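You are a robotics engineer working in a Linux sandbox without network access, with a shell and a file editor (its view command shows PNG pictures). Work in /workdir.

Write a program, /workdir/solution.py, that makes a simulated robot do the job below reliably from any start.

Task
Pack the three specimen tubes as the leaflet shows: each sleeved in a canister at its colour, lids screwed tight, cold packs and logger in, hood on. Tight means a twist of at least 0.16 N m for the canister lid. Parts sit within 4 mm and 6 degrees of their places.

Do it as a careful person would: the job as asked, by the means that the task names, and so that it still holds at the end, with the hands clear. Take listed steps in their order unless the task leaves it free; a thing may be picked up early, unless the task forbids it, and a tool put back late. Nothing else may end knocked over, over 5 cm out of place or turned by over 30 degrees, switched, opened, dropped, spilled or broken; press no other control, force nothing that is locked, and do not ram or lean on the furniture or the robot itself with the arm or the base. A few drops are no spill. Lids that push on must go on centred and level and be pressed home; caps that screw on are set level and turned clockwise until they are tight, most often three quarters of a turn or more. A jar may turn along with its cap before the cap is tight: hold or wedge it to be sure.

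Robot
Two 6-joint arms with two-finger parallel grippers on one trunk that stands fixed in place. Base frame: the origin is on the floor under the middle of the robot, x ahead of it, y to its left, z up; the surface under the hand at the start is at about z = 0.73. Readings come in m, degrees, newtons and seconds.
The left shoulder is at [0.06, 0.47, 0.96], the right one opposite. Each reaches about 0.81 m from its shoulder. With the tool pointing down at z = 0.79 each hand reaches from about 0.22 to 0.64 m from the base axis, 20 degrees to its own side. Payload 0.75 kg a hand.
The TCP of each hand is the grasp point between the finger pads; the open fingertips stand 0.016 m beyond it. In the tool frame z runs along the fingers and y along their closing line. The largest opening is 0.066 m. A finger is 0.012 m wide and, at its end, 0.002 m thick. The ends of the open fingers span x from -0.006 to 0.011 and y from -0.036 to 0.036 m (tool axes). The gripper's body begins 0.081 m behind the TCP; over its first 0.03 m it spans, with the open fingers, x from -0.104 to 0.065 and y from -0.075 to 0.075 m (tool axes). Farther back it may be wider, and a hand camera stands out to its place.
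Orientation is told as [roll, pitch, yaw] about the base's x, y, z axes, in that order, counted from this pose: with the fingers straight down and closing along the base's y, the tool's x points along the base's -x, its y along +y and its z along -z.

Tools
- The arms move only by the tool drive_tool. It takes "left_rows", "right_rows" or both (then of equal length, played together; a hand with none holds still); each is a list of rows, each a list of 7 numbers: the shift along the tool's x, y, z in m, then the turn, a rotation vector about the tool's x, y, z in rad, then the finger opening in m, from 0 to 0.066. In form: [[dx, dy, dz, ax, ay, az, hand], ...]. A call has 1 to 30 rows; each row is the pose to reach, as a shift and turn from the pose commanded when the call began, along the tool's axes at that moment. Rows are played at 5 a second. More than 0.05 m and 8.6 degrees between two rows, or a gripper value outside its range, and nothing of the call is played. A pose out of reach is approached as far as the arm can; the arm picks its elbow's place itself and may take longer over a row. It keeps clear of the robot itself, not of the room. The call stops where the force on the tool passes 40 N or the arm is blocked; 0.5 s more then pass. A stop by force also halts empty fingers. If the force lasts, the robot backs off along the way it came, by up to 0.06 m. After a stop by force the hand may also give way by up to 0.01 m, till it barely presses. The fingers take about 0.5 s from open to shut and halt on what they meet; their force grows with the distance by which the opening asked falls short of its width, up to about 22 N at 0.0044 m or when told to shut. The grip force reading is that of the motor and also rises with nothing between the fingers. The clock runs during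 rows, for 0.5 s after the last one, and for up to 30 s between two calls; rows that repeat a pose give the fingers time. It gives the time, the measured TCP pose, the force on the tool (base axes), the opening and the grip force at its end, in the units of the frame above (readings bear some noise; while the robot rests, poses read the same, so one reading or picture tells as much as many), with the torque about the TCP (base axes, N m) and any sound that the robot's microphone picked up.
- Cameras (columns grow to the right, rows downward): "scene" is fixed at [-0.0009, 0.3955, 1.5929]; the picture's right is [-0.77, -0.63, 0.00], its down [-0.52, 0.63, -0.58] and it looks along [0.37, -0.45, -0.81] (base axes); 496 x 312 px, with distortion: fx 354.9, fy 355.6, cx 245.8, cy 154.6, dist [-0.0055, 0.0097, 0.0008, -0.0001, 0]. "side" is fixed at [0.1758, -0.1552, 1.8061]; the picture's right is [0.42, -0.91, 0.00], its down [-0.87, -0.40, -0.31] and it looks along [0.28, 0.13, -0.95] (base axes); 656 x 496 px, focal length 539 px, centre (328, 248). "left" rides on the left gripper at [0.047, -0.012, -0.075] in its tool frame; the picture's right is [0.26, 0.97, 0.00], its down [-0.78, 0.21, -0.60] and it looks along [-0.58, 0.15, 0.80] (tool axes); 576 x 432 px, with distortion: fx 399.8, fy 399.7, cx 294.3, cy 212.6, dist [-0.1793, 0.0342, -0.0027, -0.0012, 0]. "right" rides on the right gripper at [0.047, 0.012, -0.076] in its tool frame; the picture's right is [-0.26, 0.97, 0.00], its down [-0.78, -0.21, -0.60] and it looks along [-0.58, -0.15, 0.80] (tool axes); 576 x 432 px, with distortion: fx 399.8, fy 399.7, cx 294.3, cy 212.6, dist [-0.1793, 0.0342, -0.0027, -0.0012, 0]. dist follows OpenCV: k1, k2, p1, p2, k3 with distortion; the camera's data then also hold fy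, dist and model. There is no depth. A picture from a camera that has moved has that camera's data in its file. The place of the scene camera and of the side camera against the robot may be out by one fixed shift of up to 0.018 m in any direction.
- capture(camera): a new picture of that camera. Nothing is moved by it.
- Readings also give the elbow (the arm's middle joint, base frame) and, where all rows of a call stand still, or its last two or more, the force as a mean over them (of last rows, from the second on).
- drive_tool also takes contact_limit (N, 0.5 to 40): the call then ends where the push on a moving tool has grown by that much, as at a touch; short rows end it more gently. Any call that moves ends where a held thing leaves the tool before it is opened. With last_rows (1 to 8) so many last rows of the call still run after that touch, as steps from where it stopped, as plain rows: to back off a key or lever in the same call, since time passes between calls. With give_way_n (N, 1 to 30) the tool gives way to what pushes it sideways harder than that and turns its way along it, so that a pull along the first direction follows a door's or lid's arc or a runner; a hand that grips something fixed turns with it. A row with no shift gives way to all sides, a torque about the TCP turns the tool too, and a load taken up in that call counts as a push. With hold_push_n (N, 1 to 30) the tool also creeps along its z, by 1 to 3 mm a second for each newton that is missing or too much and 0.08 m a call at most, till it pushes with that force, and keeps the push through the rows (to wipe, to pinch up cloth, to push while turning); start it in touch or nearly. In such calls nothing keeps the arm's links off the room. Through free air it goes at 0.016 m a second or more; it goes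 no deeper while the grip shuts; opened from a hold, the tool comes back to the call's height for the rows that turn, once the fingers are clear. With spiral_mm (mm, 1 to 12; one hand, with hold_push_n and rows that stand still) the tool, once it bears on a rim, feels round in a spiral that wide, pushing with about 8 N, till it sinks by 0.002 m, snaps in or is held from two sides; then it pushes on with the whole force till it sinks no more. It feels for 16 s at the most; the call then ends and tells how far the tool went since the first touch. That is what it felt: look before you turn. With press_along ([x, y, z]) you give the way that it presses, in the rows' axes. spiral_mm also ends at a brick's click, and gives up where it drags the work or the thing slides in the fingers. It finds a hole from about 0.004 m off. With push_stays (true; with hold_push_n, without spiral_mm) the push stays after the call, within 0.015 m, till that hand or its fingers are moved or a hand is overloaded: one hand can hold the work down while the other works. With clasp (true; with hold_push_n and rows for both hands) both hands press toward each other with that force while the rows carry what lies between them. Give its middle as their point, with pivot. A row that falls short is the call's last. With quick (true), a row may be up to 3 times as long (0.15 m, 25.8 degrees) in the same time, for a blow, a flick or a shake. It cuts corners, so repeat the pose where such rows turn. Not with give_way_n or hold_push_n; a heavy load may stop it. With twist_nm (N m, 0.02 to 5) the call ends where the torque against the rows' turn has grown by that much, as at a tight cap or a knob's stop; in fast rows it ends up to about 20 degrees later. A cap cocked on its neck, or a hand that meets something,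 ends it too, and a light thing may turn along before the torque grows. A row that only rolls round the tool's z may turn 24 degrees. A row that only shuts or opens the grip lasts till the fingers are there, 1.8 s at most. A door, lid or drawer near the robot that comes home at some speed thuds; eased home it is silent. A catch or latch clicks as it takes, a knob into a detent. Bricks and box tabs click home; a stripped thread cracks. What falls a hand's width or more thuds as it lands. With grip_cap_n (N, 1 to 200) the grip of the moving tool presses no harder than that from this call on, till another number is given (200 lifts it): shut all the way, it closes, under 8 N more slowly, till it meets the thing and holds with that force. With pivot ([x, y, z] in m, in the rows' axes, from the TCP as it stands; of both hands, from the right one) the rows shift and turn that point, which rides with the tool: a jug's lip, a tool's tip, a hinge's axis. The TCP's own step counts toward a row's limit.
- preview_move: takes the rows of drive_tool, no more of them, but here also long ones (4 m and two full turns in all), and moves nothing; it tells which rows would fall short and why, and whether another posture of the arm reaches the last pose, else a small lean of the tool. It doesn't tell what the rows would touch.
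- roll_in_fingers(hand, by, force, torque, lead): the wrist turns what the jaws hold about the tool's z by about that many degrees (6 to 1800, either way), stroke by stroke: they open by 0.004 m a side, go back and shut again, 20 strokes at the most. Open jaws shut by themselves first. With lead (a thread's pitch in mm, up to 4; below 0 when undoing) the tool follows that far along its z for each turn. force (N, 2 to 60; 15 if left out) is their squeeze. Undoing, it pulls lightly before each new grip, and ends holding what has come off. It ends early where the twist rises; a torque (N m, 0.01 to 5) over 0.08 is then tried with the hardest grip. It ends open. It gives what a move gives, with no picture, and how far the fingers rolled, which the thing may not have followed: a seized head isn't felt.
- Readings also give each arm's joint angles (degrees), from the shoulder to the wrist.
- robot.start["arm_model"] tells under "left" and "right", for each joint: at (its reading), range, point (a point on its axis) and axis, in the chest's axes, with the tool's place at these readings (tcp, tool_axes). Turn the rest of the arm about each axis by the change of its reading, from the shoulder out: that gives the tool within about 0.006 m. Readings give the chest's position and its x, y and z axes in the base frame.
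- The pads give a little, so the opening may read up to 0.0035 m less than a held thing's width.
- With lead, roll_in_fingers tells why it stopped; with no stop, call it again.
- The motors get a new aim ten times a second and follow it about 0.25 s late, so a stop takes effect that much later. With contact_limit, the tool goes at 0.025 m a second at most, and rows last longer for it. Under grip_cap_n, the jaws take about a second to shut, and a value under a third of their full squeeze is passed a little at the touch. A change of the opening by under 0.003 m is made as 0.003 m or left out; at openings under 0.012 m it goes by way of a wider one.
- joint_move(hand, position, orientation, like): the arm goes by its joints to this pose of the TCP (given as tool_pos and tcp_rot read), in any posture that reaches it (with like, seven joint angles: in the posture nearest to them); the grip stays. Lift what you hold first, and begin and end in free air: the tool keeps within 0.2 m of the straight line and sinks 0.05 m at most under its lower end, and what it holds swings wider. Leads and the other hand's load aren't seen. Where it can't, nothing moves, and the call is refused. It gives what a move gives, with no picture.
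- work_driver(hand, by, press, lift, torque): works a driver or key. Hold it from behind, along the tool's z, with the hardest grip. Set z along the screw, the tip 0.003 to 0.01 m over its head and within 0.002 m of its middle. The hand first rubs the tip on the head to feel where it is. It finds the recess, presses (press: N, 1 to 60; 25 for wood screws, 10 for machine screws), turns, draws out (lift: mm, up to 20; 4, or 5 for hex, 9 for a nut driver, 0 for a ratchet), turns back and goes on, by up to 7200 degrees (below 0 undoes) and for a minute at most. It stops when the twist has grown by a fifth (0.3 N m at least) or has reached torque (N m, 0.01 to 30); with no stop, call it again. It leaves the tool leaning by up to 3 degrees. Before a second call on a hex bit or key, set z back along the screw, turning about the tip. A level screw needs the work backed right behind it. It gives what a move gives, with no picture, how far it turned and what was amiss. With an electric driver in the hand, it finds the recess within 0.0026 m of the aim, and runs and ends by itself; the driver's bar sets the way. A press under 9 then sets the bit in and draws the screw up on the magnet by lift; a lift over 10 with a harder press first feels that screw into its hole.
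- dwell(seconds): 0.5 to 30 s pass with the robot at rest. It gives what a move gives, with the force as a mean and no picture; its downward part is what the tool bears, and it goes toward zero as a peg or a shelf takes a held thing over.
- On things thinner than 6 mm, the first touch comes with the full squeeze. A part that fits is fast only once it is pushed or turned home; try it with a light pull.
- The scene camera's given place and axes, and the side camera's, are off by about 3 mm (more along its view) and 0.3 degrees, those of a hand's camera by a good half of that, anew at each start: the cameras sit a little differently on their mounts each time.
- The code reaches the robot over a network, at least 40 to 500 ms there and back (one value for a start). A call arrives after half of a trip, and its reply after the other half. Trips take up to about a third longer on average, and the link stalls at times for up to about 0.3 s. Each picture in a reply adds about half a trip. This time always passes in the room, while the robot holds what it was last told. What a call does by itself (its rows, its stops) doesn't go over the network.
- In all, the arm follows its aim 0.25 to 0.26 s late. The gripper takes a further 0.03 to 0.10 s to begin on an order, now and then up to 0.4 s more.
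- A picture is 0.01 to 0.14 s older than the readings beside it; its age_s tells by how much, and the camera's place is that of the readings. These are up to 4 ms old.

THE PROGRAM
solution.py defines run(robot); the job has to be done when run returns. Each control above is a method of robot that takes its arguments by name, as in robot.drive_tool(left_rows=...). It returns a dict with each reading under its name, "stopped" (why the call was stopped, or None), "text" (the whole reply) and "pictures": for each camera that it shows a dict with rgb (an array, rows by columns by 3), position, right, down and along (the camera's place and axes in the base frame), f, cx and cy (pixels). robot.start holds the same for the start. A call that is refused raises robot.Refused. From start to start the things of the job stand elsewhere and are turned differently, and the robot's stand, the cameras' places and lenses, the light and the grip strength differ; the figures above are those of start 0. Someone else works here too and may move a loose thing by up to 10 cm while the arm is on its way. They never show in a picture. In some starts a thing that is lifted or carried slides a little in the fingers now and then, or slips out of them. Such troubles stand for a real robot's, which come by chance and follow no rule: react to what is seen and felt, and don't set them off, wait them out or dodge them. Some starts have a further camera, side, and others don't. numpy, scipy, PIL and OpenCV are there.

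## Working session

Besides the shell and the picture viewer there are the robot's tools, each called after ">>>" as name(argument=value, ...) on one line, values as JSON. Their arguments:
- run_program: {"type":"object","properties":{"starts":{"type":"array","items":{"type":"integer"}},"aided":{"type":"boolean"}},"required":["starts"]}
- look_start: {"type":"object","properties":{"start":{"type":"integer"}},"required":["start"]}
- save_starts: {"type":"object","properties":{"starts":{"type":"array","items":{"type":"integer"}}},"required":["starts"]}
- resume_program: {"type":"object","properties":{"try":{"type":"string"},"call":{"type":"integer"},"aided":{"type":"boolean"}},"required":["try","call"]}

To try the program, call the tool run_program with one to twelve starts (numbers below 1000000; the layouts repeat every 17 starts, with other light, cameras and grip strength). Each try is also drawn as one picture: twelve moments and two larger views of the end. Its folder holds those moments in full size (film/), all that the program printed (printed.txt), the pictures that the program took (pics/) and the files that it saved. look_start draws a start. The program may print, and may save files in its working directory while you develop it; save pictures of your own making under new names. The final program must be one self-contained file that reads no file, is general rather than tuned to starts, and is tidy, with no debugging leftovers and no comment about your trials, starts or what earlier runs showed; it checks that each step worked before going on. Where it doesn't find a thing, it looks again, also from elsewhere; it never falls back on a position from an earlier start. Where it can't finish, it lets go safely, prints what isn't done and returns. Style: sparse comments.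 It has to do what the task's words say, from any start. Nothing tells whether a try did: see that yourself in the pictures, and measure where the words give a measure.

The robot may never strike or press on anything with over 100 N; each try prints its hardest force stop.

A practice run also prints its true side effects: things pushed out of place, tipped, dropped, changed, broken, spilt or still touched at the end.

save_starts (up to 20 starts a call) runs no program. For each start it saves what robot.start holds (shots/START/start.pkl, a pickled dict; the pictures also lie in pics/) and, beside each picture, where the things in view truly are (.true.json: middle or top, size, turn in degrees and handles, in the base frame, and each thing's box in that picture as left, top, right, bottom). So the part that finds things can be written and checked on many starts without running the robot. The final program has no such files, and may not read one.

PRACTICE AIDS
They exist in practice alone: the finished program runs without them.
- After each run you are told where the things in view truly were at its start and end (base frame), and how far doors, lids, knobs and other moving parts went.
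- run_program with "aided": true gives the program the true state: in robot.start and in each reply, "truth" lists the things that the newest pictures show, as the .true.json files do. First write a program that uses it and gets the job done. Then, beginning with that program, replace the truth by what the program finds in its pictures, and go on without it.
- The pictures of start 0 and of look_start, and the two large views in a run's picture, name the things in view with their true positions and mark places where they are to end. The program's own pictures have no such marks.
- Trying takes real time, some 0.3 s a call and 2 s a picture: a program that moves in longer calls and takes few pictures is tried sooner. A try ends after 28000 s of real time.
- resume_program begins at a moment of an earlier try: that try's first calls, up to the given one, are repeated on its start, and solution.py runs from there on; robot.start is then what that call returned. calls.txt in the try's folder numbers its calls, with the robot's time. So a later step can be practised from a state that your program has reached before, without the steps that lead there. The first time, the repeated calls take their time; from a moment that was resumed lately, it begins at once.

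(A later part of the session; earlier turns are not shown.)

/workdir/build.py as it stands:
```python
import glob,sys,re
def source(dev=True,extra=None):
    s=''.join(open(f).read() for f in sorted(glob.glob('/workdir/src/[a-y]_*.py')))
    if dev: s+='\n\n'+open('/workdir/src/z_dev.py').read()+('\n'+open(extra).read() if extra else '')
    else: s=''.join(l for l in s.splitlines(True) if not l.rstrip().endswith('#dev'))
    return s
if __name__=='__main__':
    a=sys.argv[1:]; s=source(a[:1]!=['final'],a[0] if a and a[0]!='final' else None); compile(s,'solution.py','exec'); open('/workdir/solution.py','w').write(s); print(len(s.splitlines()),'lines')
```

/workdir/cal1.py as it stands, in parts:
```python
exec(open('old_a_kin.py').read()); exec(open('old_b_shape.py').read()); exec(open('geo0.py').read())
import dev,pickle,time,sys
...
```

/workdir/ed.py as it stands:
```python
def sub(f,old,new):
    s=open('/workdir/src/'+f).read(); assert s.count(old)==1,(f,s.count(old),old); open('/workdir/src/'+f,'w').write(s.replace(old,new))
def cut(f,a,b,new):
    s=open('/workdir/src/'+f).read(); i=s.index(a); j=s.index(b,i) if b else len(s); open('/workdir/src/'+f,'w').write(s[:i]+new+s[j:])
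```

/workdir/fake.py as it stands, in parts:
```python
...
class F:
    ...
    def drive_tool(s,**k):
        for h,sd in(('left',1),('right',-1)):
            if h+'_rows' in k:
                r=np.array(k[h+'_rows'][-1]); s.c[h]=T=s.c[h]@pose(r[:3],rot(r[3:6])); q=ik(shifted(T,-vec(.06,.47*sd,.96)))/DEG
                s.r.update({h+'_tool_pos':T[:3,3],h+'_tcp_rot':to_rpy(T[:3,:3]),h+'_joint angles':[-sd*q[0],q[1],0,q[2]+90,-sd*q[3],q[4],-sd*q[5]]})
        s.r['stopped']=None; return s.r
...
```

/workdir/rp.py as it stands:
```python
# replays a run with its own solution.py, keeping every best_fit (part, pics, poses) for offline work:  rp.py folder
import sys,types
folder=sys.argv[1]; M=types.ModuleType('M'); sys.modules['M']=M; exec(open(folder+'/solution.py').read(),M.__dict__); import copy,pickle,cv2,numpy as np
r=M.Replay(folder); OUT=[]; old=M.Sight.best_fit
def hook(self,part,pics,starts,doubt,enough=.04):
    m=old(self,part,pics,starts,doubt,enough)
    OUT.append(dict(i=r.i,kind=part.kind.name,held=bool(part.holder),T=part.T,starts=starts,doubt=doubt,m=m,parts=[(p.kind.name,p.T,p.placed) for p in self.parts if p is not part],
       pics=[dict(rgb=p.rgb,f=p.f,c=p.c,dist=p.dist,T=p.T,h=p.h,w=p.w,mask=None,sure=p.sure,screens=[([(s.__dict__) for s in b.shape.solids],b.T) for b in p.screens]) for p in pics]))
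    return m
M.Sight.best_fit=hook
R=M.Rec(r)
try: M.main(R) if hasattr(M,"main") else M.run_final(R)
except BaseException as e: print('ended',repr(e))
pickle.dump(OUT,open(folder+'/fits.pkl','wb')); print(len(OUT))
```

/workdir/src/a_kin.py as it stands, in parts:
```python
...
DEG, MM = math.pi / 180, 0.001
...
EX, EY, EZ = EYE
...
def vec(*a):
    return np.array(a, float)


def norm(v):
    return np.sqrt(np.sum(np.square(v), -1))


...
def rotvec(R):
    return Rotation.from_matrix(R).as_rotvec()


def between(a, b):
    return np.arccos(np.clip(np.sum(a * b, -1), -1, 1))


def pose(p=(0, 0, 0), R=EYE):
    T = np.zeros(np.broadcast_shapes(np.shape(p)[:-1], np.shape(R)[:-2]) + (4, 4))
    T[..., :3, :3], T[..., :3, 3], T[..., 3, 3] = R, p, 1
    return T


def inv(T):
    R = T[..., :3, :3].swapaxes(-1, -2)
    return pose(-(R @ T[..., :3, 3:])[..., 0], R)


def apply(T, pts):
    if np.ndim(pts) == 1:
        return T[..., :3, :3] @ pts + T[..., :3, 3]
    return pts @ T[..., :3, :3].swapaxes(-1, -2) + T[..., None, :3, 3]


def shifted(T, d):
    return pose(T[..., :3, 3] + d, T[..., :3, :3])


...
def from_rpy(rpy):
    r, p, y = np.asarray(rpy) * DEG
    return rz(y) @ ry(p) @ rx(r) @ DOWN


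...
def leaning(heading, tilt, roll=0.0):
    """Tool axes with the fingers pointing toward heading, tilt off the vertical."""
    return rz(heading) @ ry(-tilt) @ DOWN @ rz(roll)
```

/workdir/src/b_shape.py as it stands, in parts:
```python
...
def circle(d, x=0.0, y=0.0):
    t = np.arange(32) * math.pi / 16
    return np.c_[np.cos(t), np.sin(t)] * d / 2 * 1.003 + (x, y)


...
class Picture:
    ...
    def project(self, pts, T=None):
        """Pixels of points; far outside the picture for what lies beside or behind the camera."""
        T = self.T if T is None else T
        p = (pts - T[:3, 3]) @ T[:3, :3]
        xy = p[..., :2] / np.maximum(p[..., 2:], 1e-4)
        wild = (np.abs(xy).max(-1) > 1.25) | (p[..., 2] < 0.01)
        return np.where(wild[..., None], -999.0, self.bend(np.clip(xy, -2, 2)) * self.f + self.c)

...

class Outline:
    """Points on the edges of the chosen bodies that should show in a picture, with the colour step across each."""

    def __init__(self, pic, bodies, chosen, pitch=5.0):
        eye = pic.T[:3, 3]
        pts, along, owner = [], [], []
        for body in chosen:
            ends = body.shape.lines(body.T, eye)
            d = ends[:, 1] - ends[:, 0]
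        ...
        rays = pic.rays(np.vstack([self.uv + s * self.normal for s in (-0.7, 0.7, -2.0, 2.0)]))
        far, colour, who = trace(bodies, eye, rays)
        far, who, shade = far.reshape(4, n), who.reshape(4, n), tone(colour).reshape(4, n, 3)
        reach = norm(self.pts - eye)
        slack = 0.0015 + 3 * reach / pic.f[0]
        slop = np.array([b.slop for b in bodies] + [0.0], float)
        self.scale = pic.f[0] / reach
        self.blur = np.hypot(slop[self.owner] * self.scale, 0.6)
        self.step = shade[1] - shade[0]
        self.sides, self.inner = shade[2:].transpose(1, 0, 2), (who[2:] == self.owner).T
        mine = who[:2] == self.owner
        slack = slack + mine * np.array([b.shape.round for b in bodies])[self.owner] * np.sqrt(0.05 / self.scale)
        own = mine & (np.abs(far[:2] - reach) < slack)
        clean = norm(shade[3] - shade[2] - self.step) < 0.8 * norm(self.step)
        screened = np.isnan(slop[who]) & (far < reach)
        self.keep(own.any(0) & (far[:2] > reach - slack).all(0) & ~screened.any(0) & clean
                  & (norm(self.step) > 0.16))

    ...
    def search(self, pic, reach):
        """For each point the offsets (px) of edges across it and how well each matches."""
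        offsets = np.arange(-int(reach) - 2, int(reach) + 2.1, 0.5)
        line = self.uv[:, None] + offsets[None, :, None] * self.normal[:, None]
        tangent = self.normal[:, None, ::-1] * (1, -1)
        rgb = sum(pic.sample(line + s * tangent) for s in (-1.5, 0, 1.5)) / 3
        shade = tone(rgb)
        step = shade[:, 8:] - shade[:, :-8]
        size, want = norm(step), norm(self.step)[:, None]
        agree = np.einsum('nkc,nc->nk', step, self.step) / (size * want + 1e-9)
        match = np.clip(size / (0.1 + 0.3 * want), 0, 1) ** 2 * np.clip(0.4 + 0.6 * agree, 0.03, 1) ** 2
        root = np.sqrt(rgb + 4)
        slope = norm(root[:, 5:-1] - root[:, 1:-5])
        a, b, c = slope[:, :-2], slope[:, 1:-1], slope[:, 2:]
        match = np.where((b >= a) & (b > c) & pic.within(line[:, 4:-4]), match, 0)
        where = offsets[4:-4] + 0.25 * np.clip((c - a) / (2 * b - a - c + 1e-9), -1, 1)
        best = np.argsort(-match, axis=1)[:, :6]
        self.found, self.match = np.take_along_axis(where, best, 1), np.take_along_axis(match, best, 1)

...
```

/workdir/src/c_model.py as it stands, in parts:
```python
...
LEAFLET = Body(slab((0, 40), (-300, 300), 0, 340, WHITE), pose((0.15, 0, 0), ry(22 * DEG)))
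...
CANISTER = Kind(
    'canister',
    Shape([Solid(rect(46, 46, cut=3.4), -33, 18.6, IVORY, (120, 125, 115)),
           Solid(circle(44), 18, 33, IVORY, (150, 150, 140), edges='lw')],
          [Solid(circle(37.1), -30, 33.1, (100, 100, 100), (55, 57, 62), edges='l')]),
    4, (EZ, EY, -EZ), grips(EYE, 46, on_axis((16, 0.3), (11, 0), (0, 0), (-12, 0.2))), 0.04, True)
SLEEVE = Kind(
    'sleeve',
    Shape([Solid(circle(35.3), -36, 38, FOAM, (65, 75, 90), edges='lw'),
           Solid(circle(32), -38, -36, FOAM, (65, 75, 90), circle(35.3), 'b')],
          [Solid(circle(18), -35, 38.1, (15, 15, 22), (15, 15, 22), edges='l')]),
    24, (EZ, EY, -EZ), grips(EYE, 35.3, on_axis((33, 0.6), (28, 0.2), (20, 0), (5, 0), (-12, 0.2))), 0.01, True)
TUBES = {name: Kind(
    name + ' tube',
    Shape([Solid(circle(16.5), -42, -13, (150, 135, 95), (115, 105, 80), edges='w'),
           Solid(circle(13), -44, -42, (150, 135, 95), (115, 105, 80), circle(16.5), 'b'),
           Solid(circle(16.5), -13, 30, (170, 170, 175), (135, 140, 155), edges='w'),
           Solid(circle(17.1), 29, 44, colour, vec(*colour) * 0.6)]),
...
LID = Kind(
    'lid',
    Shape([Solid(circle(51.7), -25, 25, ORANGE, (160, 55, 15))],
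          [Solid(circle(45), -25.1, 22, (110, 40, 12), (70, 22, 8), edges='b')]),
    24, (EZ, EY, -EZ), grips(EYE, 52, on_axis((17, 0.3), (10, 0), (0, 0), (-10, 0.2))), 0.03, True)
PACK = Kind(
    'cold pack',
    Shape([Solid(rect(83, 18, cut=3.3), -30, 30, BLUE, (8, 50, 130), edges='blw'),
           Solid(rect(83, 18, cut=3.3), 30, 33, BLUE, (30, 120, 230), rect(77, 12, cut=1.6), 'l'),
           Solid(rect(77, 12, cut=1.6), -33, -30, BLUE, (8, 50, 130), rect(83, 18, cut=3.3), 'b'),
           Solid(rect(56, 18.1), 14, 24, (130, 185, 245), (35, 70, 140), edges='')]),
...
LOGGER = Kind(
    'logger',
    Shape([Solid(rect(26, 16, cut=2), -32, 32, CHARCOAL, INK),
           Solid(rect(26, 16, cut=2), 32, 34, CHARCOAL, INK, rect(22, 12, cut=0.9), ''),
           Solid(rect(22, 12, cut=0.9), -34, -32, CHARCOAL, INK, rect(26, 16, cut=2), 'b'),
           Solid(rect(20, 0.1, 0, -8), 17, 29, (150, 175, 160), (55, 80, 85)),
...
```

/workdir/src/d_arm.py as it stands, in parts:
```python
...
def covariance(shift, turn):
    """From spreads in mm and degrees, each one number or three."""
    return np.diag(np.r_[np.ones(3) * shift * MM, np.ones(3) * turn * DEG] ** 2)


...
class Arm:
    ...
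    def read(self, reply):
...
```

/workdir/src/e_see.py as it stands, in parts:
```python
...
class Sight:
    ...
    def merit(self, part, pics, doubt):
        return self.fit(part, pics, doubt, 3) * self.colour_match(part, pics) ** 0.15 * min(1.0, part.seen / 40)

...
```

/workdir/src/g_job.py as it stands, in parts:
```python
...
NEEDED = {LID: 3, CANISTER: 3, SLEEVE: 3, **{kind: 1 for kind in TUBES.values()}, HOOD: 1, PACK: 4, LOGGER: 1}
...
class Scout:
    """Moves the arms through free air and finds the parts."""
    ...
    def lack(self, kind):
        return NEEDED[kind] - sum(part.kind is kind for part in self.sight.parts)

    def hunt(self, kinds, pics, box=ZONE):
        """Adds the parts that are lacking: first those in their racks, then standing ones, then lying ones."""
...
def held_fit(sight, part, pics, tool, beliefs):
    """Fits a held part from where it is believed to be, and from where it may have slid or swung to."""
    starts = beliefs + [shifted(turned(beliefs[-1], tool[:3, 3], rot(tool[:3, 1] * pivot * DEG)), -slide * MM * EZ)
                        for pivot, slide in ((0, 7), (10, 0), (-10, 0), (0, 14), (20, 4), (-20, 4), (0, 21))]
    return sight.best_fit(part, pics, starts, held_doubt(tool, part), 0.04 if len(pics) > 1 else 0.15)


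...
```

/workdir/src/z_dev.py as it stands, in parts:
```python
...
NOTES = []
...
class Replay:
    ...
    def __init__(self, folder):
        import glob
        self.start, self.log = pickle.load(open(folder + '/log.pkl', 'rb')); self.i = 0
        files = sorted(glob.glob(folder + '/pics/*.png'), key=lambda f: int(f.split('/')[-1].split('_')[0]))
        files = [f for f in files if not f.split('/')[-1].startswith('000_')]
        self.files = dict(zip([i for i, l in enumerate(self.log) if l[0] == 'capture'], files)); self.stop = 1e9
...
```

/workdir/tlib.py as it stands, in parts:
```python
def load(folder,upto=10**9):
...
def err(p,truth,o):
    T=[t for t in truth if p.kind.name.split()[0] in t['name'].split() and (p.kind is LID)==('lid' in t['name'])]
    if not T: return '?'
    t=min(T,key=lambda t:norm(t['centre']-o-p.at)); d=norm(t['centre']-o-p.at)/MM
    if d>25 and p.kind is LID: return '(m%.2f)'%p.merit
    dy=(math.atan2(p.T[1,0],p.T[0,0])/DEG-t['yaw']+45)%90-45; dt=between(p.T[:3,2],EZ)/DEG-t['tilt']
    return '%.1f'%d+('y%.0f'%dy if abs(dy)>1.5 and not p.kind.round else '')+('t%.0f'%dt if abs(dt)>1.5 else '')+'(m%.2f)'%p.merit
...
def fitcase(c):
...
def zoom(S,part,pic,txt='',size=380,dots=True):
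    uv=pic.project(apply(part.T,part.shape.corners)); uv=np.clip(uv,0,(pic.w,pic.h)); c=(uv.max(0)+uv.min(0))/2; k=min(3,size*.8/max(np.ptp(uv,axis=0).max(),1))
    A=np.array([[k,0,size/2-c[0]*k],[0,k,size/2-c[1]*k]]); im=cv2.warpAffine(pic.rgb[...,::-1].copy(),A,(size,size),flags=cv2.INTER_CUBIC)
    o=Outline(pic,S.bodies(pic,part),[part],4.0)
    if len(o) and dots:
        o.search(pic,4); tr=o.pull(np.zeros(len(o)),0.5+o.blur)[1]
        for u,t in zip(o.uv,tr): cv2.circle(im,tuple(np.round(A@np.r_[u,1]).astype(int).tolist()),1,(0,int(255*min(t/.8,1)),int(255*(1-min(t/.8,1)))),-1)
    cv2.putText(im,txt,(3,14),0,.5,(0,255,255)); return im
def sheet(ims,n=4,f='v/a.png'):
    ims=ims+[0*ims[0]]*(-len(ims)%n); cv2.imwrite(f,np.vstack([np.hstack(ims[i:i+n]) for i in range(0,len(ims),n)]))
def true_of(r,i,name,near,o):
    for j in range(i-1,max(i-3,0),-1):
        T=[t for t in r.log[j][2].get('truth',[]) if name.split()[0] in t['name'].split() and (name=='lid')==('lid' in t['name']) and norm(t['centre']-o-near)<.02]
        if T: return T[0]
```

View /workdir/v/a.png

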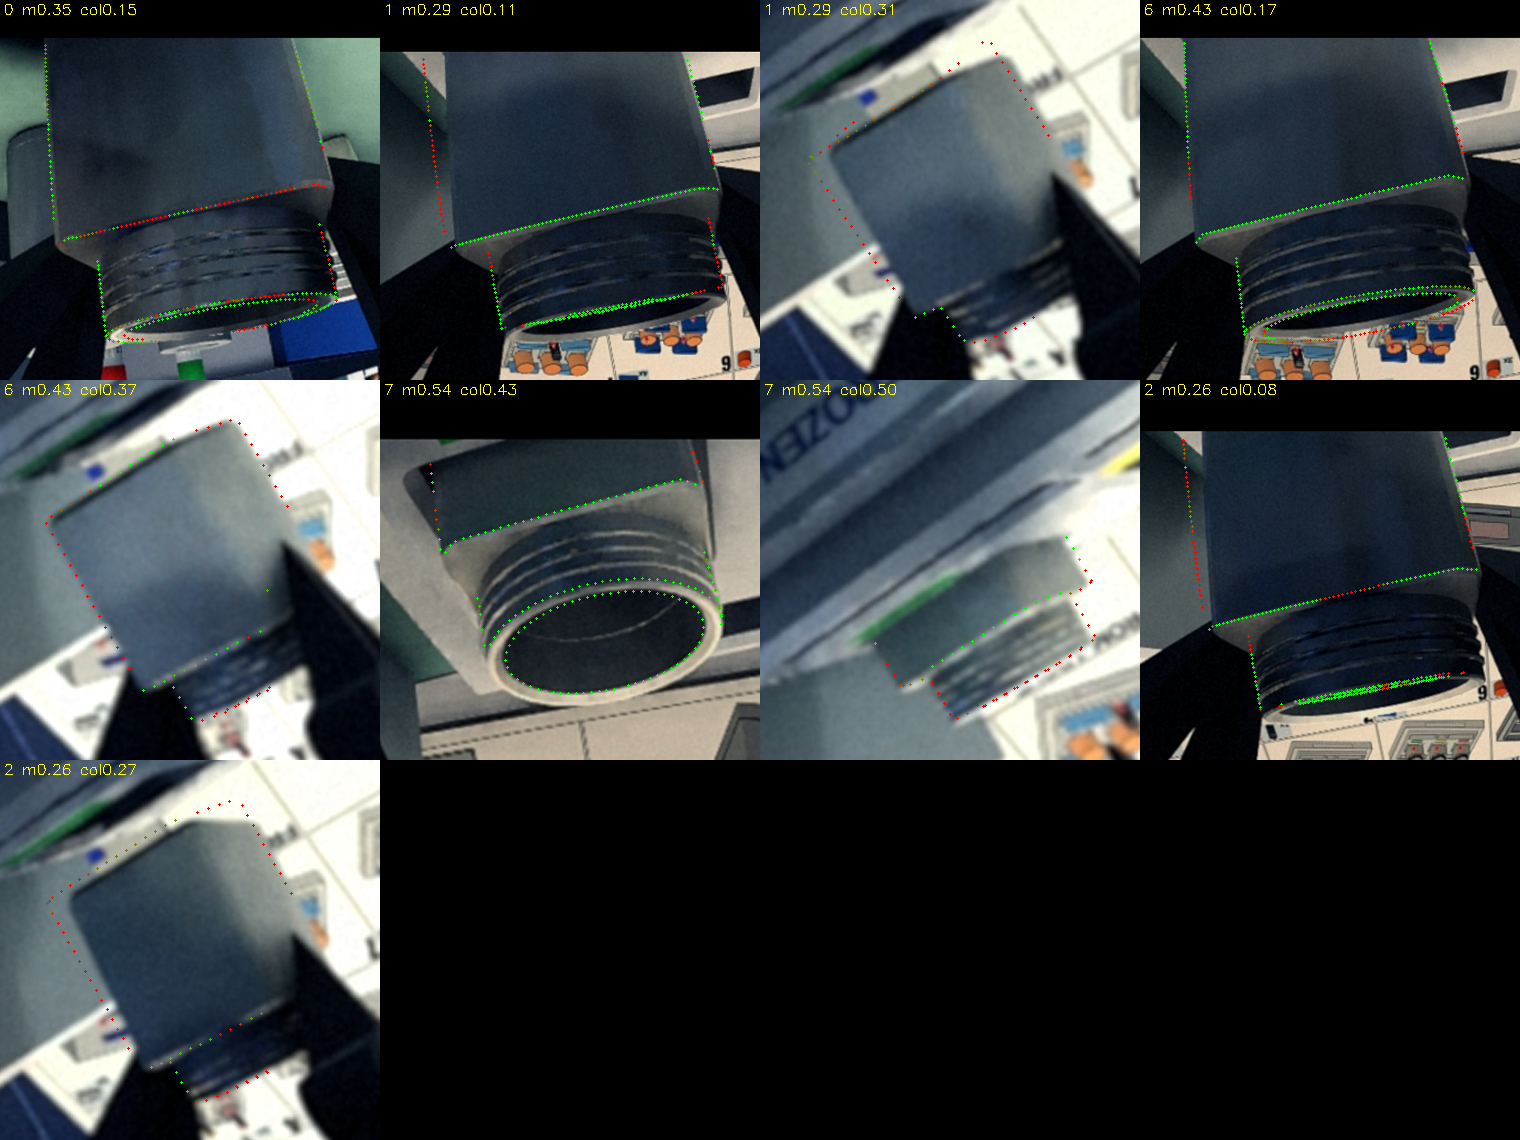

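```bash
cd /workdir && export OMP_NUM_THREADS=1 && (for s in 0 7; do python rp.py runs/007_start$s; done > a.txt 2>&1 &  python rp.py runs/007_start10 > b.txt 2>&1; wait); cat > tr.py <<'E'
# tr.py folder word [from to]: changes of the true poses over a run
import pickle,sys,numpy as np,dev
st,log=pickle.load(open(sys.argv[1]+'/log.pkl','rb')); o=dev.off(int(sys.argv[1].split('start')[1])%17)+[.455,-.07,.73]; last=None
a,b=map(int,sys.argv[3:5]) if len(sys.argv)>3 else (0,9999)
seen=[]
for i,l in enumerate(log):
    if isinstance(l[2],str) or not a<=i+1<=b: continue
    cur=[(tuple(np.round((t['centre']-o)*1000).astype(int).tolist()),t['yaw'],t['tilt']) for t in l[2].get('truth',[]) if sys.argv[2] in t['name']]
    new=[c for c in cur if not any(np.abs(np.subtract(c[0],s[0])).max()<2 and abs(c[2]-s[2])<3 for s in seen)]
    if new: print(i+1,l[0][:7],new); seen+=new
E
python tr.py runs/007_start4 sleeve | head; cat ev.py
```

```text
1 joint_m [((-8, 475, 17), -1.0, 90), ((44, 288, 46), -36.0, 0), ((40, 207, 46), -74.0, 0)]
145 drive_t [((46, 287, 46), -37.0, 3)]
146 drive_t [((28, 285, 49), -38.0, 24)]
147 drive_t [((46, 289, 46), -34.0, 2)]
148 drive_t [((44, 290, 46), -35.0, 0)]
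156 drive_t [((41, 285, 47), -40.0, 8)]
157 drive_t [((50, 286, 47), -39.0, 6)]
158 drive_t [((29, 306, 83), -37.0, 15)]
159 drive_t [((13, 360, 157), -25.0, 29)]
161 drive_t [((14, 287, 176), -24.0, 56)]
# held-part fits on recorded cases with simulated slides:  ev.py [kind]
import build,dev,sys,glob,pickle; exec(build.source()); exec(open('tlib.py').read())
def regrow(pics):
    for p in pics:
        for k,b in enumerate(p.screens):
            if len(b.shape.solids)>3:
                g=2.5 if k==len(p.screens)-1 else 4.0
                w=2*(np.abs(b.shape.solids[0].high[:,1]).min()+g*MM*INWARD); p.screens[k]=Body(gripper_shape(round(w,3),g),b.T)
INWARD=1
res=[]; ims=[]
for f in sorted(glob.glob('runs/00[56]*/fits.pkl')):
    f=f[:-9]; C=pickle.load(open(f+'/fits.pkl','rb')); r=Replay(f); o=dev.off(int(f.split('start')[1])%17)+[.455,-.07,.73]
    for k,c in enumerate(C):
        if not c['held'] or (len(sys.argv)>1 and not any(a in c['kind'] for a in sys.argv[1:])): continue
        t=true_of(r,c['i'],c['kind'],c['T'][:3,3],o)
        if not t: continue
        S,part,pics=fitcase(c); regrow(pics); cen=np.array(t['centre'])-o
        T=min([c['T'],c['starts'][0]],key=lambda T:abs(between(T[:3,2],EZ)/DEG-t['tilt'])); ref=pose(cen,T[:3,:3])
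        tool=min([b.T for p in pics for b in p.screens if len(b.shape.solids)>3],key=lambda T:norm(T[:3,3]-cen)); out=[]
        for slide in (0,6,12):
            part.T=belief=shifted(ref,vec(.5,-.5,slide)*MM); m=held_fit(S,part,pics,tool,[belief])
            e=norm(part.at-cen)/MM; out.append('%4.1f m%.2f n%3d'%(e,m,part.seen)+('*' if e>3 else ' ')); res.append((len(pics),slide,e))
        if '*' in out[0] or os.environ.get('Z'):
            part.T=ref; m=S.merit(part,pics,covariance(.7,1.5)); ims+=[zoom(S,part,p,'%s %d m%.2f'%(f[5:],k,m)) for p in pics]
        if os.environ.get('A') or '*' in ''.join(out): print(f[5:],k,c['kind'][:3],len(pics),*out)
res=np.array(res)
for n in (1,2): print(n,[(s,int(((res[:,0]==n)&(res[:,1]==s)&(res[:,2]>3)).sum()),round(float(np.median(res[(res[:,0]==n)&(res[:,1]==s),2])),2)) for s in (0,6,12)],((res[:,0]==n)&(res[:,1]==0)).sum())
if ims: sheet(ims[:12])
```

```bash
cd /workdir && export OMP_NUM_THREADS=1 && cat > ev.py <<'E'
# all recorded fits again, from their own starts and with simulated slides:  ev.py 'glob' [kinds];  P=patch file
import build,dev,sys,glob,pickle,collections; exec(build.source()); exec(open('tlib.py').read())
if os.environ.get('P'): exec(os.environ['P'])
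res=collections.defaultdict(list); ims=[]
for f in sorted(glob.glob('runs/%s*/fits.pkl'%sys.argv[1])):
    f=f[:-9]; C=pickle.load(open(f+'/fits.pkl','rb')); r=Replay(f); o=dev.off(int(f.split('start')[1])%17)+[.455,-.07,.73]
    for k,c in enumerate(C):
        if (len(sys.argv)>2 and not any(a in c['kind'] for a in sys.argv[2:])) or c['i']>BAD.get(f[5:],1e9) or not c['held']: continue
        t=true_of(r,c['i'],c['kind'],c['T'][:3,3],o)
        if not t: continue
        S,part,pics=fitcase(c); cen=np.array(t['centre'])-o
        T=min([c['T']]+c['starts'][:2],key=lambda T:abs(between(T[:3,2],EZ)/DEG-t['tilt'])); ref=pose(cen,T[:3,:3])
        tool=min([b.T for p in pics for b in p.screens if len(b.shape.solids)>3],key=lambda T:norm(T[:3,3]-cen)); out=[]
        for slide in (0,8):
            part.T=belief=shifted(ref,vec(.5,-.5,slide)*MM) if slide else c['starts'][0]; m=held_fit(S,part,pics,tool,[belief])
            e=norm(part.at-cen)/MM; a=abs(between(part.T[:3,2],EZ)/DEG-t['tilt']); bad=e>3 or a>3.5
            out.append('%4.1f a%.0f m%.2f n%3d'%(e,a,m,part.seen)+('*' if bad else ' ')); res[len(pics),slide].append((bad,e,m))
        if '*' in out[0] and len(pics)>1 or os.environ.get('Z'): 
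            part.T=ref; m=S.merit(part,pics,covariance(.7,1.5)); ims+=[zoom(S,part,p,'%s %d m%.2f'%(f[5:],k,m)) for p in pics]
        if os.environ.get('A') or '*' in ''.join(out) and os.environ.get('B'): print(f[5:],k,c['kind'][:3],len(pics),*out)
for k in sorted(res):
    a=np.array(res[k],float); g=a[:,0]==0; print(k,'n',len(a),'bad',int(a[:,0].sum()),'med e %.2f'%np.median(a[:,1]),'m good 10%%/50%% %.2f %.2f'%tuple(np.percentile(a[g,2],(10,50))),'m bad',np.sort(a[~g,2]).round(2)[::-1][:6])
if ims: sheet(ims[:12])
E
echo "BAD={'007_start4':126,'007_start0':61}" >> tlib.py; sed -i "s/'007_start0':61/'007_start10':340/" tlib.py
time B=1 python ev.py 007 
cat > t3.py <<'E'
import build,dev,sys; exec(build.source()); exec(open('tlib.py').read())
C=pickle.load(open('runs/007_start4/fits.pkl','rb')); ims=[]
for f,k,j in (('007_start4',1,1),('007_start7',1,1),('007_start10',1,1),('007_start13',8,1),('007_start0',5,0),('007_start13',1,0)):
    C=pickle.load(open('runs/%s/fits.pkl'%f,'rb')); S,part,pics=fitcase(C[k]); p=pics[min(j,len(pics)-1)]; im=p.rgb[...,::-1].copy()
    for y in np.arange(-.3,.31,.1):
        for z in np.arange(0,.35,.05):
            u=p.project(apply(LEAFLET.T,vec(0,y,z))); cv2.circle(im,tuple(u.astype(int).tolist()),3,(0,0,255),-1)
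    ims.append(im)
sheet(ims,3)
E
python t3.py
```

```text
007_start0 0 can 1  2.1 a2 m0.32 n312   8.6 a1 m0.30 n302*
007_start0 14 sle 1  3.3 a2 m0.24 n188*  5.6 a4 m0.22 n201*
007_start0 17 sle 2  0.3 a0 m0.28 n177   3.1 a1 m0.30 n185*
007_start0 18 sle 2  2.5 a1 m0.32 n177   3.4 a1 m0.34 n174*
007_start0 21 sle 1  0.8 a2 m0.45 n170   6.7 a1 m0.40 n166*
007_start0 28 sle 1  1.2 a1 m0.56 n107   1.6 a5 m0.56 n106*
007_start0 31 gre 1  9.5 a1 m0.37 n106* 13.2 a0 m0.22 n108*
007_start0 33 gre 1  3.7 a0 m0.59 n 94*  3.0 a0 m0.61 n 92 
007_start0 44 red 1  2.5 a0 m0.63 n113   3.4 a1 m0.64 n116*
007_start10 13 sle 1  1.4 a0 m0.39 n155   5.7 a3 m0.37 n149*
007_start10 22 gre 1  5.0 a0 m0.54 n 97*  2.8 a1 m0.64 n 73 
007_start13 4 can 2  1.7 a1 m0.38 n472   2.1 a4 m0.41 n474*
007_start13 10 can 2  2.2 a1 m0.34 n487   3.2 a3 m0.35 n482*
007_start13 13 can 1  1.1 a3 m0.27 n363   9.7 a5 m0.34 n325*
007_start13 22 sle 1  1.9 a1 m0.63 n144   3.1 a6 m0.51 n147*
007_start13 25 sle 1  2.0 a2 m0.57 n167   3.1 a2 m0.48 n170*
007_start13 29 gre 1  3.4 a0 m0.67 n 80*  2.4 a0 m0.67 n 51 
007_start13 30 gre 1  3.1 a1 m0.48 n 93*  3.4 a1 m0.47 n 88*
007_start13 31 gre 1  3.2 a5 m0.57 n 97*  2.5 a4 m0.53 n 96*
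007_start13 32 gre 1  3.0 a0 m0.54 n118*  1.9 a0 m0.54 n109 
007_start13 36 yel 1  1.9 a0 m0.59 n 97   7.5 a1 m0.45 n 94*
007_start4 0 can 1  1.7 a1 m0.36 n286   9.3 a2 m0.37 n269*
007_start4 1 can 2  5.4 a7 m0.28 n325*  7.3 a14 m0.35 n443*
007_start4 2 can 2  5.4 a9 m0.26 n308*  9.0 a17 m0.30 n452*
007_start4 3 can 2  6.0 a7 m0.28 n312*  0.6 a1 m0.30 n366 
007_start4 4 can 2  5.8 a9 m0.29 n348*  0.8 a1 m0.33 n380 
007_start7 0 can 1  1.9 a0 m0.34 n282   9.4 a4 m0.28 n307*
007_start7 1 can 2  0.1 a0 m0.45 n416   3.1 a4 m0.44 n376*
007_start7 7 can 2  1.2 a1 m0.40 n481   4.8 a1 m0.36 n486*
007_start7 9 sle 1  2.1 a3 m0.50 n168  11.4 a0 m0.44 n173*
007_start7 24 red 1  2.0 a0 m0.66 n 95   3.6 a0 m0.66 n 90*
(1, 0) n 54 bad 8 med e 1.72 m good 10%/50% 0.34 0.53 m bad [0.67 0.59 0.57 0.54 0.54 0.48]
(1, 8) n 54 bad 17 med e 1.79 m good 10%/50% 0.39 0.56 m bad [0.66 0.64 0.56 0.53 0.51 0.48]
(2, 0) n 55 bad 4 med e 1.25 m good 10%/50% 0.37 0.54 m bad [0.29 0.28 0.28 0.26]
(2, 8) n 55 bad 8 med e 1.24 m good 10%/50% 0.37 0.55 m bad [0.44 0.41 0.36 0.35 0.35 0.34]
real	1m8.618s
user	1m7.577s
sys	0m0.480s
```

View /workdir/v/a.png

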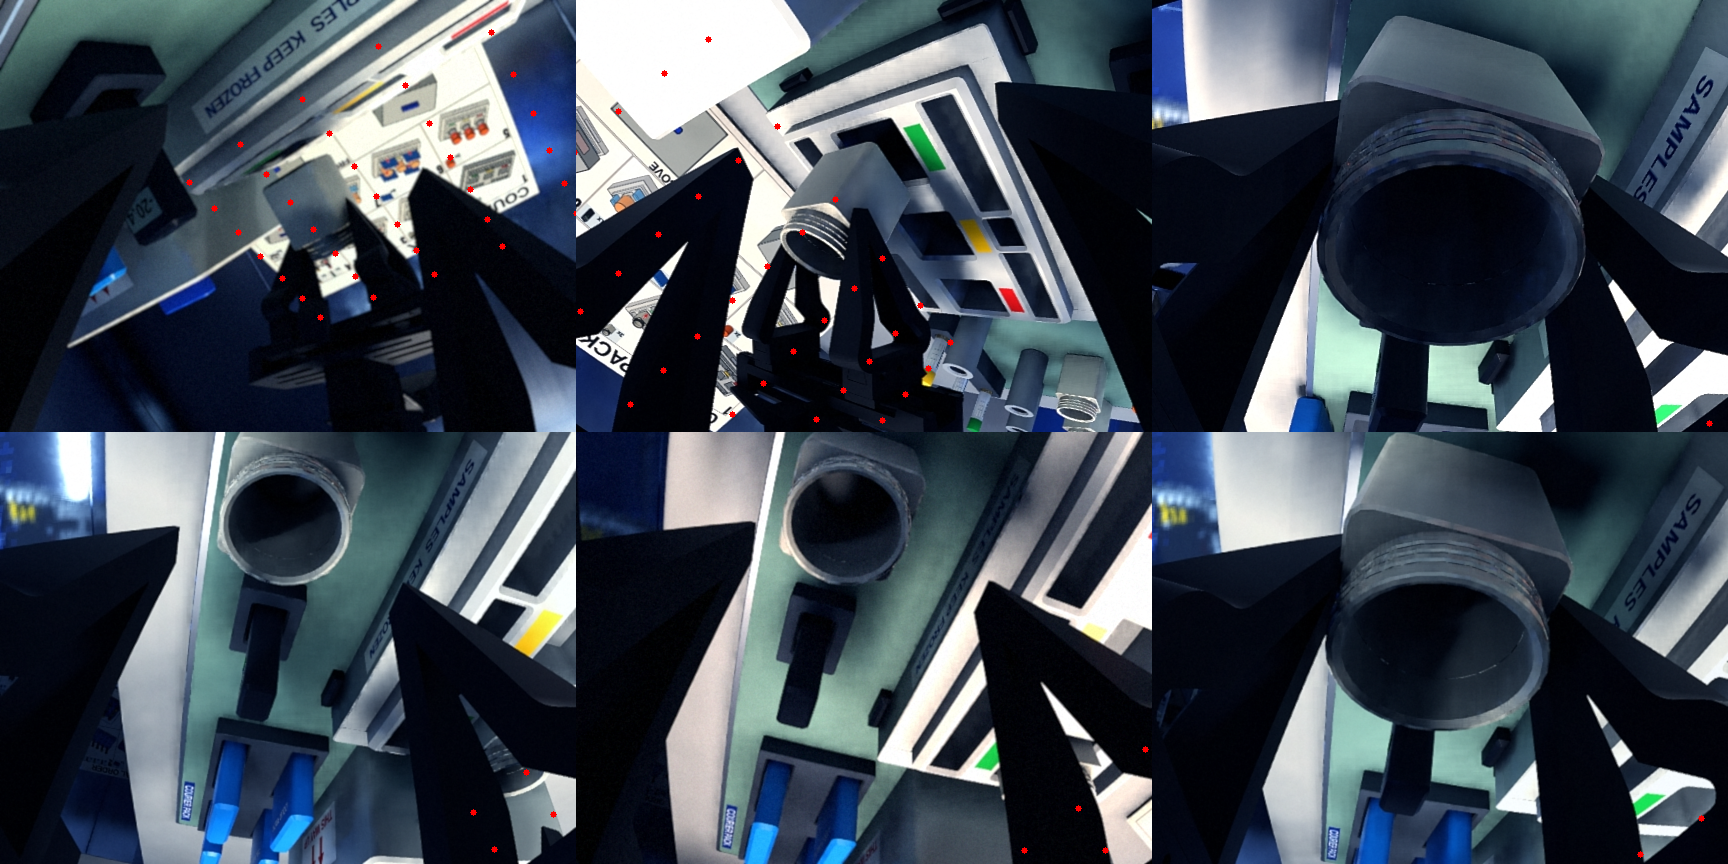

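```bash
cd /workdir && export OMP_NUM_THREADS=1 && python - <<'E'
from ed import *
sub('b_shape.py',"""        agree = np.einsum('nkc,nc->nk', step, self.step) / (size * want + 1e-9)
""","""        agree = np.einsum('nkc,nc->nk', step, self.step) / (size * want + 1e-9)
        other = self.step * (-1, 1, 1)
        flipped = np.einsum('nkc,nc->nk', step, other) / (size * want + 1e-9)
        agree = np.maximum(agree, flipped - self.firm[:, None])
""")
sub('b_shape.py',"""        self.sides, self.inner =""","""        self.firm = np.where(mine.all(0) | (slop[self.owner] != 0.35 * MM), 2, FIRM(np.abs(self.step[:, 0])))
        self.sides, self.inner =""")
sub('b_shape.py',"""        mine = who[:2] == self.owner
        slack =""","""        slack =""")
sub('b_shape.py',"""        self.step = shade[1] - shade[0]
""","""        self.step, mine = shade[1] - shade[0], who[:2] == self.owner
""")
sub('b_shape.py',"class Outline:","FIRM = lambda s: 2 + 0 * s\n\n\nclass Outline:")
E
L='SHEET=Body(slab((0,40),(-205,205),0,280,(200,195,185)),LEAFLET.T,.01); Sight.bodies=lambda s,p,*e:list(dict.fromkeys(s.fixtures+[SHEET]+s.parts+p.screens+list(e)))'
(P="$L" python ev.py 007 can sle > a.txt; P="$L; FIRM=lambda s:.3+0*s" python ev.py 007 can sle >> a.txt;  P="$L; FIRM=lambda s:0*s" python ev.py 007 can sle >> a.txt) & (python ev.py 007 can sle > b.txt; P="$L; FIRM=lambda s:.1+s" python ev.py 007 can sle >> b.txt; P="FIRM=lambda s:.3+0*s" python ev.py 007 can sle >> b.txt); wait; echo leaflet, +.3, +0; cat a.txt; echo base, leaflet+.1+s, no leaflet .3; cat b.txt
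```

```text
leaflet, +.3, +0
(1, 0) n 37 bad 1 med e 1.33 m good 10%/50% 0.34 0.49 m bad [0.24]
(1, 8) n 37 bad 13 med e 1.50 m good 10%/50% 0.36 0.50 m bad [0.56 0.49 0.48 0.45 0.43 0.38]
(2, 0) n 32 bad 0 med e 1.11 m good 10%/50% 0.32 0.45 m bad []
(2, 8) n 32 bad 5 med e 1.24 m good 10%/50% 0.33 0.46 m bad [0.43 0.39 0.39 0.36 0.3 ]
(1, 0) n 37 bad 0 med e 1.38 m good 10%/50% 0.37 0.52 m bad []
(1, 8) n 37 bad 10 med e 1.41 m good 10%/50% 0.35 0.52 m bad [0.56 0.53 0.5  0.49 0.48 0.47]
(2, 0) n 32 bad 0 med e 0.98 m good 10%/50% 0.36 0.52 m bad []
(2, 8) n 32 bad 2 med e 1.01 m good 10%/50% 0.37 0.53 m bad [0.51 0.44]
(1, 0) n 37 bad 0 med e 1.39 m good 10%/50% 0.38 0.53 m bad []
(1, 8) n 37 bad 9 med e 1.38 m good 10%/50% 0.37 0.52 m bad [0.54 0.54 0.51 0.49 0.48 0.39]
(2, 0) n 32 bad 0 med e 0.94 m good 10%/50% 0.38 0.53 m bad []
(2, 8) n 32 bad 1 med e 0.99 m good 10%/50% 0.38 0.53 m bad [0.51]
base, leaflet+.1+s, no leaflet .3
(1, 0) n 37 bad 1 med e 1.35 m good 10%/50% 0.34 0.50 m bad [0.24]
(1, 8) n 37 bad 11 med e 1.50 m good 10%/50% 0.36 0.50 m bad [0.56 0.51 0.48 0.44 0.4  0.37]
(2, 0) n 32 bad 4 med e 1.27 m good 10%/50% 0.34 0.45 m bad [0.29 0.28 0.28 0.26]
(2, 8) n 32 bad 8 med e 1.51 m good 10%/50% 0.34 0.49 m bad [0.44 0.41 0.36 0.35 0.35 0.34]
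(1, 0) n 37 bad 0 med e 1.31 m good 10%/50% 0.34 0.52 m bad []
(1, 8) n 37 bad 11 med e 1.40 m good 10%/50% 0.38 0.52 m bad [0.53 0.52 0.52 0.47 0.46 0.46]
(2, 0) n 32 bad 0 med e 0.95 m good 10%/50% 0.34 0.48 m bad []
(2, 8) n 32 bad 3 med e 1.03 m good 10%/50% 0.34 0.50 m bad [0.48 0.47 0.41]
(1, 0) n 37 bad 0 med e 1.40 m good 10%/50% 0.37 0.52 m bad []
(1, 8) n 37 bad 9 med e 1.50 m good 10%/50% 0.35 0.52 m bad [0.56 0.51 0.51 0.49 0.48 0.39]
(2, 0) n 32 bad 0 med e 0.98 m good 10%/50% 0.38 0.52 m bad []
(2, 8) n 32 bad 1 med e 1.08 m good 10%/50% 0.39 0.52 m bad [0.52]
```

```bash
cd /workdir && cat t.py; ls runs; grep -h 'found\|homes' runs/007_start*/notes.txt | grep found | awk '{print $NF}' | sort -n | head -12 | tr '\n' ' '
```

```text
# offline survey on logged pictures:  t.py run starts...
import build,dev,sys; exec(build.source()); exec(open('tlib.py').read())
for s in map(int,sys.argv[2:]):
    S,A,P,o,truth=load(f'runs/{sys.argv[1]}_start{s}'); out=[]; t0=time.time()
    for h,kinds in(('left',[(LID,3),(CANISTER,3),(SLEEVE,3)]+[(k,1) for k in TUBES.values()]),('right',[(PACK,4),(LOGGER,1),(HOOD,1)])):
        pics=P[h][4:]
        for kind,n in kinds:
            t=time.time(); f=S.hunt_at_home(kind,n,pics)
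            if len(f)<n: f+=S.hunt(kind,n-len(f),pics,kind.ups[:1])
            if len(f)<n and len(kind.ups)>1: f+=S.hunt(kind,n-len(f),pics,kind.ups[1:])
            out.append('%s%s %.0fs %s'%(kind.name[:3],'' if len(f)==n else ' MISSING',time.time()-t,' '.join(err(p,truth,o) for p in f)))
    print(s,'%.0fs'%(time.time()-t0),'; '.join(out))
    cv2.imwrite(f'v/s{s}.png',np.vstack([np.hstack([overlay(S,p,s=.9) for p in P[h][4:]]) for h in P]))
002_start0
003_start0
003_start16
003_start3
003_start8
004_start1
004_start11
004_start14
004_start15
004_start3
004_start5
004_start6
004_start7
004_start8
005_start0
005_start15
005_start3
006_start0
006_start2
006_start9
007_start0
007_start10
007_start13
007_start4
007_start7
0.4 0.42 0.42 0.44 0.45 0.46 0.48 0.49 0.49 0.5 0.5 0.51 
```

```bash
cd /workdir && export OMP_NUM_THREADS=1 && cat > t.py <<'E'
# offline survey on logged pictures:  t.py run_start... ; prints errors, weakest true merit, best false merit
import build,dev,sys; exec(build.source()); exec(open('tlib.py').read())
if os.environ.get('P'): exec(os.environ['P'])
for f in sys.argv[1:]:
    notes=open(f'runs/{f}/notes.txt').read().split('\n'); k=next(i for i,l in enumerate(notes) if l.startswith(('seed','homes')))
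    upto=int([l for l in notes[:k] if l.startswith('#')][-1].split()[0][1:])
    S,A,P,o,truth=load(f'runs/{f}',upto); t0=time.time(); J=Scout.__new__(Scout); J.sight=S; pics=P['right'][4:]+P['left'][4:]; NOTES.clear()
    J.hunt(NEEDED,pics); lack=[k.name for k in NEEDED if J.lack(k)]; t1=time.time()-t0
    bad=[p.kind.name[:3]+err(p,truth,o) for p in S.parts if p.merit<.5 or (not err(p,truth,o).startswith('(') and (float(err(p,truth,o).split('(')[0].split('y')[0].split('t')[0])>2.5 or 'y' in err(p,truth,o)))]
    NOTES.clear(); keep=list(S.parts)
    for kind in (CANISTER,SLEEVE,LID,PACK,LOGGER,TUBES['red']): S.hunt(kind,1,pics,kind.ups); S.parts=list(keep)
    false=sorted([(float(n.split('] ')[1].split()[1]),n.split()[1][:3]) for n in NOTES if n.startswith('seed')])[::-1][:2]
    print(f,'%.0fs'%t1,lack,bad,'false',false,flush=True)
E
R="004_start1 004_start11 004_start14 004_start15 004_start3 004_start5 004_start6 004_start8 006_start2 006_start9 007_start0 007_start10 007_start13 007_start4 007_start7"
nohup python t.py $R > a.txt 2>&1 &
P="FIRM=lambda s:.2+0*s" nohup python t.py $R > b.txt 2>&1 &
sleep 1; echo started
```

```text
started
```

```bash
cd /workdir && cat > x4.py <<'E'
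def run(robot):
    import re
    def extra(r): return ' '.join(l for l in r['text'].split('\n') if l and not l.startswith(('left_', 'right_', 'chest', 'clock', 'left joints', 'right joints', 'stops so')))
    out = open('notes.txt', 'w'); P = lambda *a: print(*a, file=out, flush=True)
    r = robot.start; L = pose(r['left_tool_pos'], from_rpy(r['left_tcp_rot']))
    def rows(*Ts): return [np.r_[(inv(L) @ T)[:3, 3], rotvec((inv(L) @ T)[:3, :3]), .066].tolist() for T in Ts]
    for y in (0.15, 0.0):
        for x in (-.1, 0, .08, .12, .16, .2, .24):
            R = leaning(-90 * DEG, 0); t = robot.preview_move(left_rows=rows(pose((.25, .15, 1.05), R), pose((x, y, 1.05), R), pose((x, y, .75), R)))['text']; P('down', x, y, t[:330].replace('\n', ' '))
    for x in (.28, .3, .32, .34):
        for roll in (0, 90):
            R = leaning(-10 * DEG, 60 * DEG, roll * DEG); t = robot.preview_move(left_rows=rows(pose((.3, .1, 1.0), R), pose((x, 0, 1.0), R), pose((x, 0, .75), R)))['text']; P('lean', x, roll, t[:330].replace('\n', ' '))
    def roll(degs, w, first=None, **k):
        R = [[0, 0, 0, 0, 0, d * DEG, w] for d in degs]
        if first: R = [first] + R
        r = robot.drive_tool(right_rows=R, **k); return r
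    for grip, twist, first, step in ((12, .15, None, 6), (12, .26, None, 6), (200, .26, None, 6), (200, .26, [0, 0, 0, -.019, .005, 0, 0], 6), (200, .4, None, 3), (12, .1, None, 6), (12, 5, None, 6), (8, 5, None, 6), (200, .15, None, 3)):
        a = roll([0] * 5, 0, grip_cap_n=grip); b = roll(step * np.arange(1, 6), 0, first, twist_nm=twist)
        turn = b['right_joint angles'][6] - a['right_joint angles'][6]
        P(grip, twist, bool(first), step, 'g', a['right_grip_force'], 'turn %.1f' % turn, a['right_moment'], b['right_moment'], np.subtract(b['right_tool_pos'], a['right_tool_pos']).round(4), extra(b)[:100])
        roll([0, 0], .062); c = roll(np.linspace(0, -turn, 5)[1:], .062); P('   back', c['right_moment'], c['right_tool_pos'])
    a = roll([0] * 5, 0, grip_cap_n=200)
    for d in (-6, -6, -6, -6, 3, 3, 3, 3, 3, 3, 3, 3, 3, 3, 3, 3):
        b = roll([d / 2, d], 0); P(d, b['right_joint angles'][6], b['right_moment'], extra(b))
E
python build.py x4.py; sed -n 120,140p runs/006_start0/calls.txt | cut -c1-150
```

```text
2389 lines
120 340.0 s capture
121 343.1 s drive_tool
122 346.2 s drive_tool
123 354.2 s drive_tool
124 355.7 s drive_tool
125 357.9 s drive_tool
126 359.3 s joint_move
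127 366.2 s drive_tool
128 368.7 s drive_tool
129 369.0 s capture
130 371.9 s drive_tool
131 375.1 s drive_tool
132 381.6 s drive_tool
133 383.0 s drive_tool
134 385.3 s drive_tool
135 392.5 s drive_tool
136 395.9 s drive_tool
137 396.2 s capture
138 398.9 s drive_tool
139 400.5 s drive_tool
140 402.9 s drive_tool
```

>>> resume_program(try="006_start0", call=131, aided=true)

```text
start 0: the program ran to its end; ended at 470 s after 75 calls; force stops 0; side effects: ship lid is still touched; picture: runs/008_start0/film.png
truly, at the start (base frame, m): square canister middle [0.405, 0.3, 0.771], turned -90.0 degrees; absorbent sleeve middle [0.468, 0.313, 0.776], turned -30.0 degrees; red capped specimen tube middle [0.56, 0.22, 0.786], turned -90.0 degrees; square canister middle [0.405, 0.22, 0.771], turned -90.0 degrees; absorbent sleeve middle [0.506, 0.216, 0.776], turned 169.0 degrees; yellow capped specimen tube middle [0.56, 0.14, 0.786], turned -90.0 degrees; square canister middle [0.41, 0.106, 0.771], turned 117.0 degrees; absorbent sleeve middle [0.508, 0.145, 0.776], turned -124.0 degrees; green capped specimen tube middle [0.56, 0.3, 0.786], turned -90.0 degrees; slim cold pack middle [0.302, -0.413, 0.775], turned -90.0 degrees; slim cold pack middle [0.302, -0.297, 0.775], turned -90.0 degrees; slim cold pack middle [0.358, -0.413, 0.775], turned -90.0 degrees; slim cold pack middle [0.358, -0.297, 0.775], turned -90.0 degrees; temperature logger middle [0.3, -0.13, 0.776], turned -90.0 degrees; shipper hood middle [0.495, -0.365, 0.801], turned -90.0 degrees; canister lid middle [0.32, 0.3, 0.763], turned -90.0 degrees
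truly, at the end (base frame, m): square canister middle [0.405, 0.3, 0.771], turned -90.0 degrees; absorbent sleeve middle [0.468, 0.313, 0.776], turned -30.0 degrees; red capped specimen tube middle [0.56, 0.22, 0.786], turned -90.0 degrees; square canister middle [0.405, 0.22, 0.771], turned -90.0 degrees; absorbent sleeve middle [0.506, 0.216, 0.776], turned 169.0 degrees; yellow capped specimen tube middle [0.56, 0.14, 0.786], turned -90.0 degrees; square canister middle [0.455, -0.07, 0.788], turned 177.0 degrees; absorbent sleeve middle [0.508, 0.145, 0.776], turned -124.0 degrees; green capped specimen tube middle [0.56, 0.3, 0.786], turned -90.0 degrees; slim cold pack middle [0.302, -0.413, 0.775], turned -90.0 degrees; slim cold pack middle [0.302, -0.297, 0.775], turned -90.0 degrees; slim cold pack middle [0.358, -0.413, 0.775], turned -90.0 degrees; slim cold pack middle [0.358, -0.297, 0.775], turned -90.0 degrees; temperature logger middle [0.3, -0.13, 0.776], turned -90.0 degrees; shipper hood middle [0.495, -0.365, 0.801], turned -90.0 degrees; canister lid middle [0.454, -0.07, 0.833], turned -86.0 degrees
```

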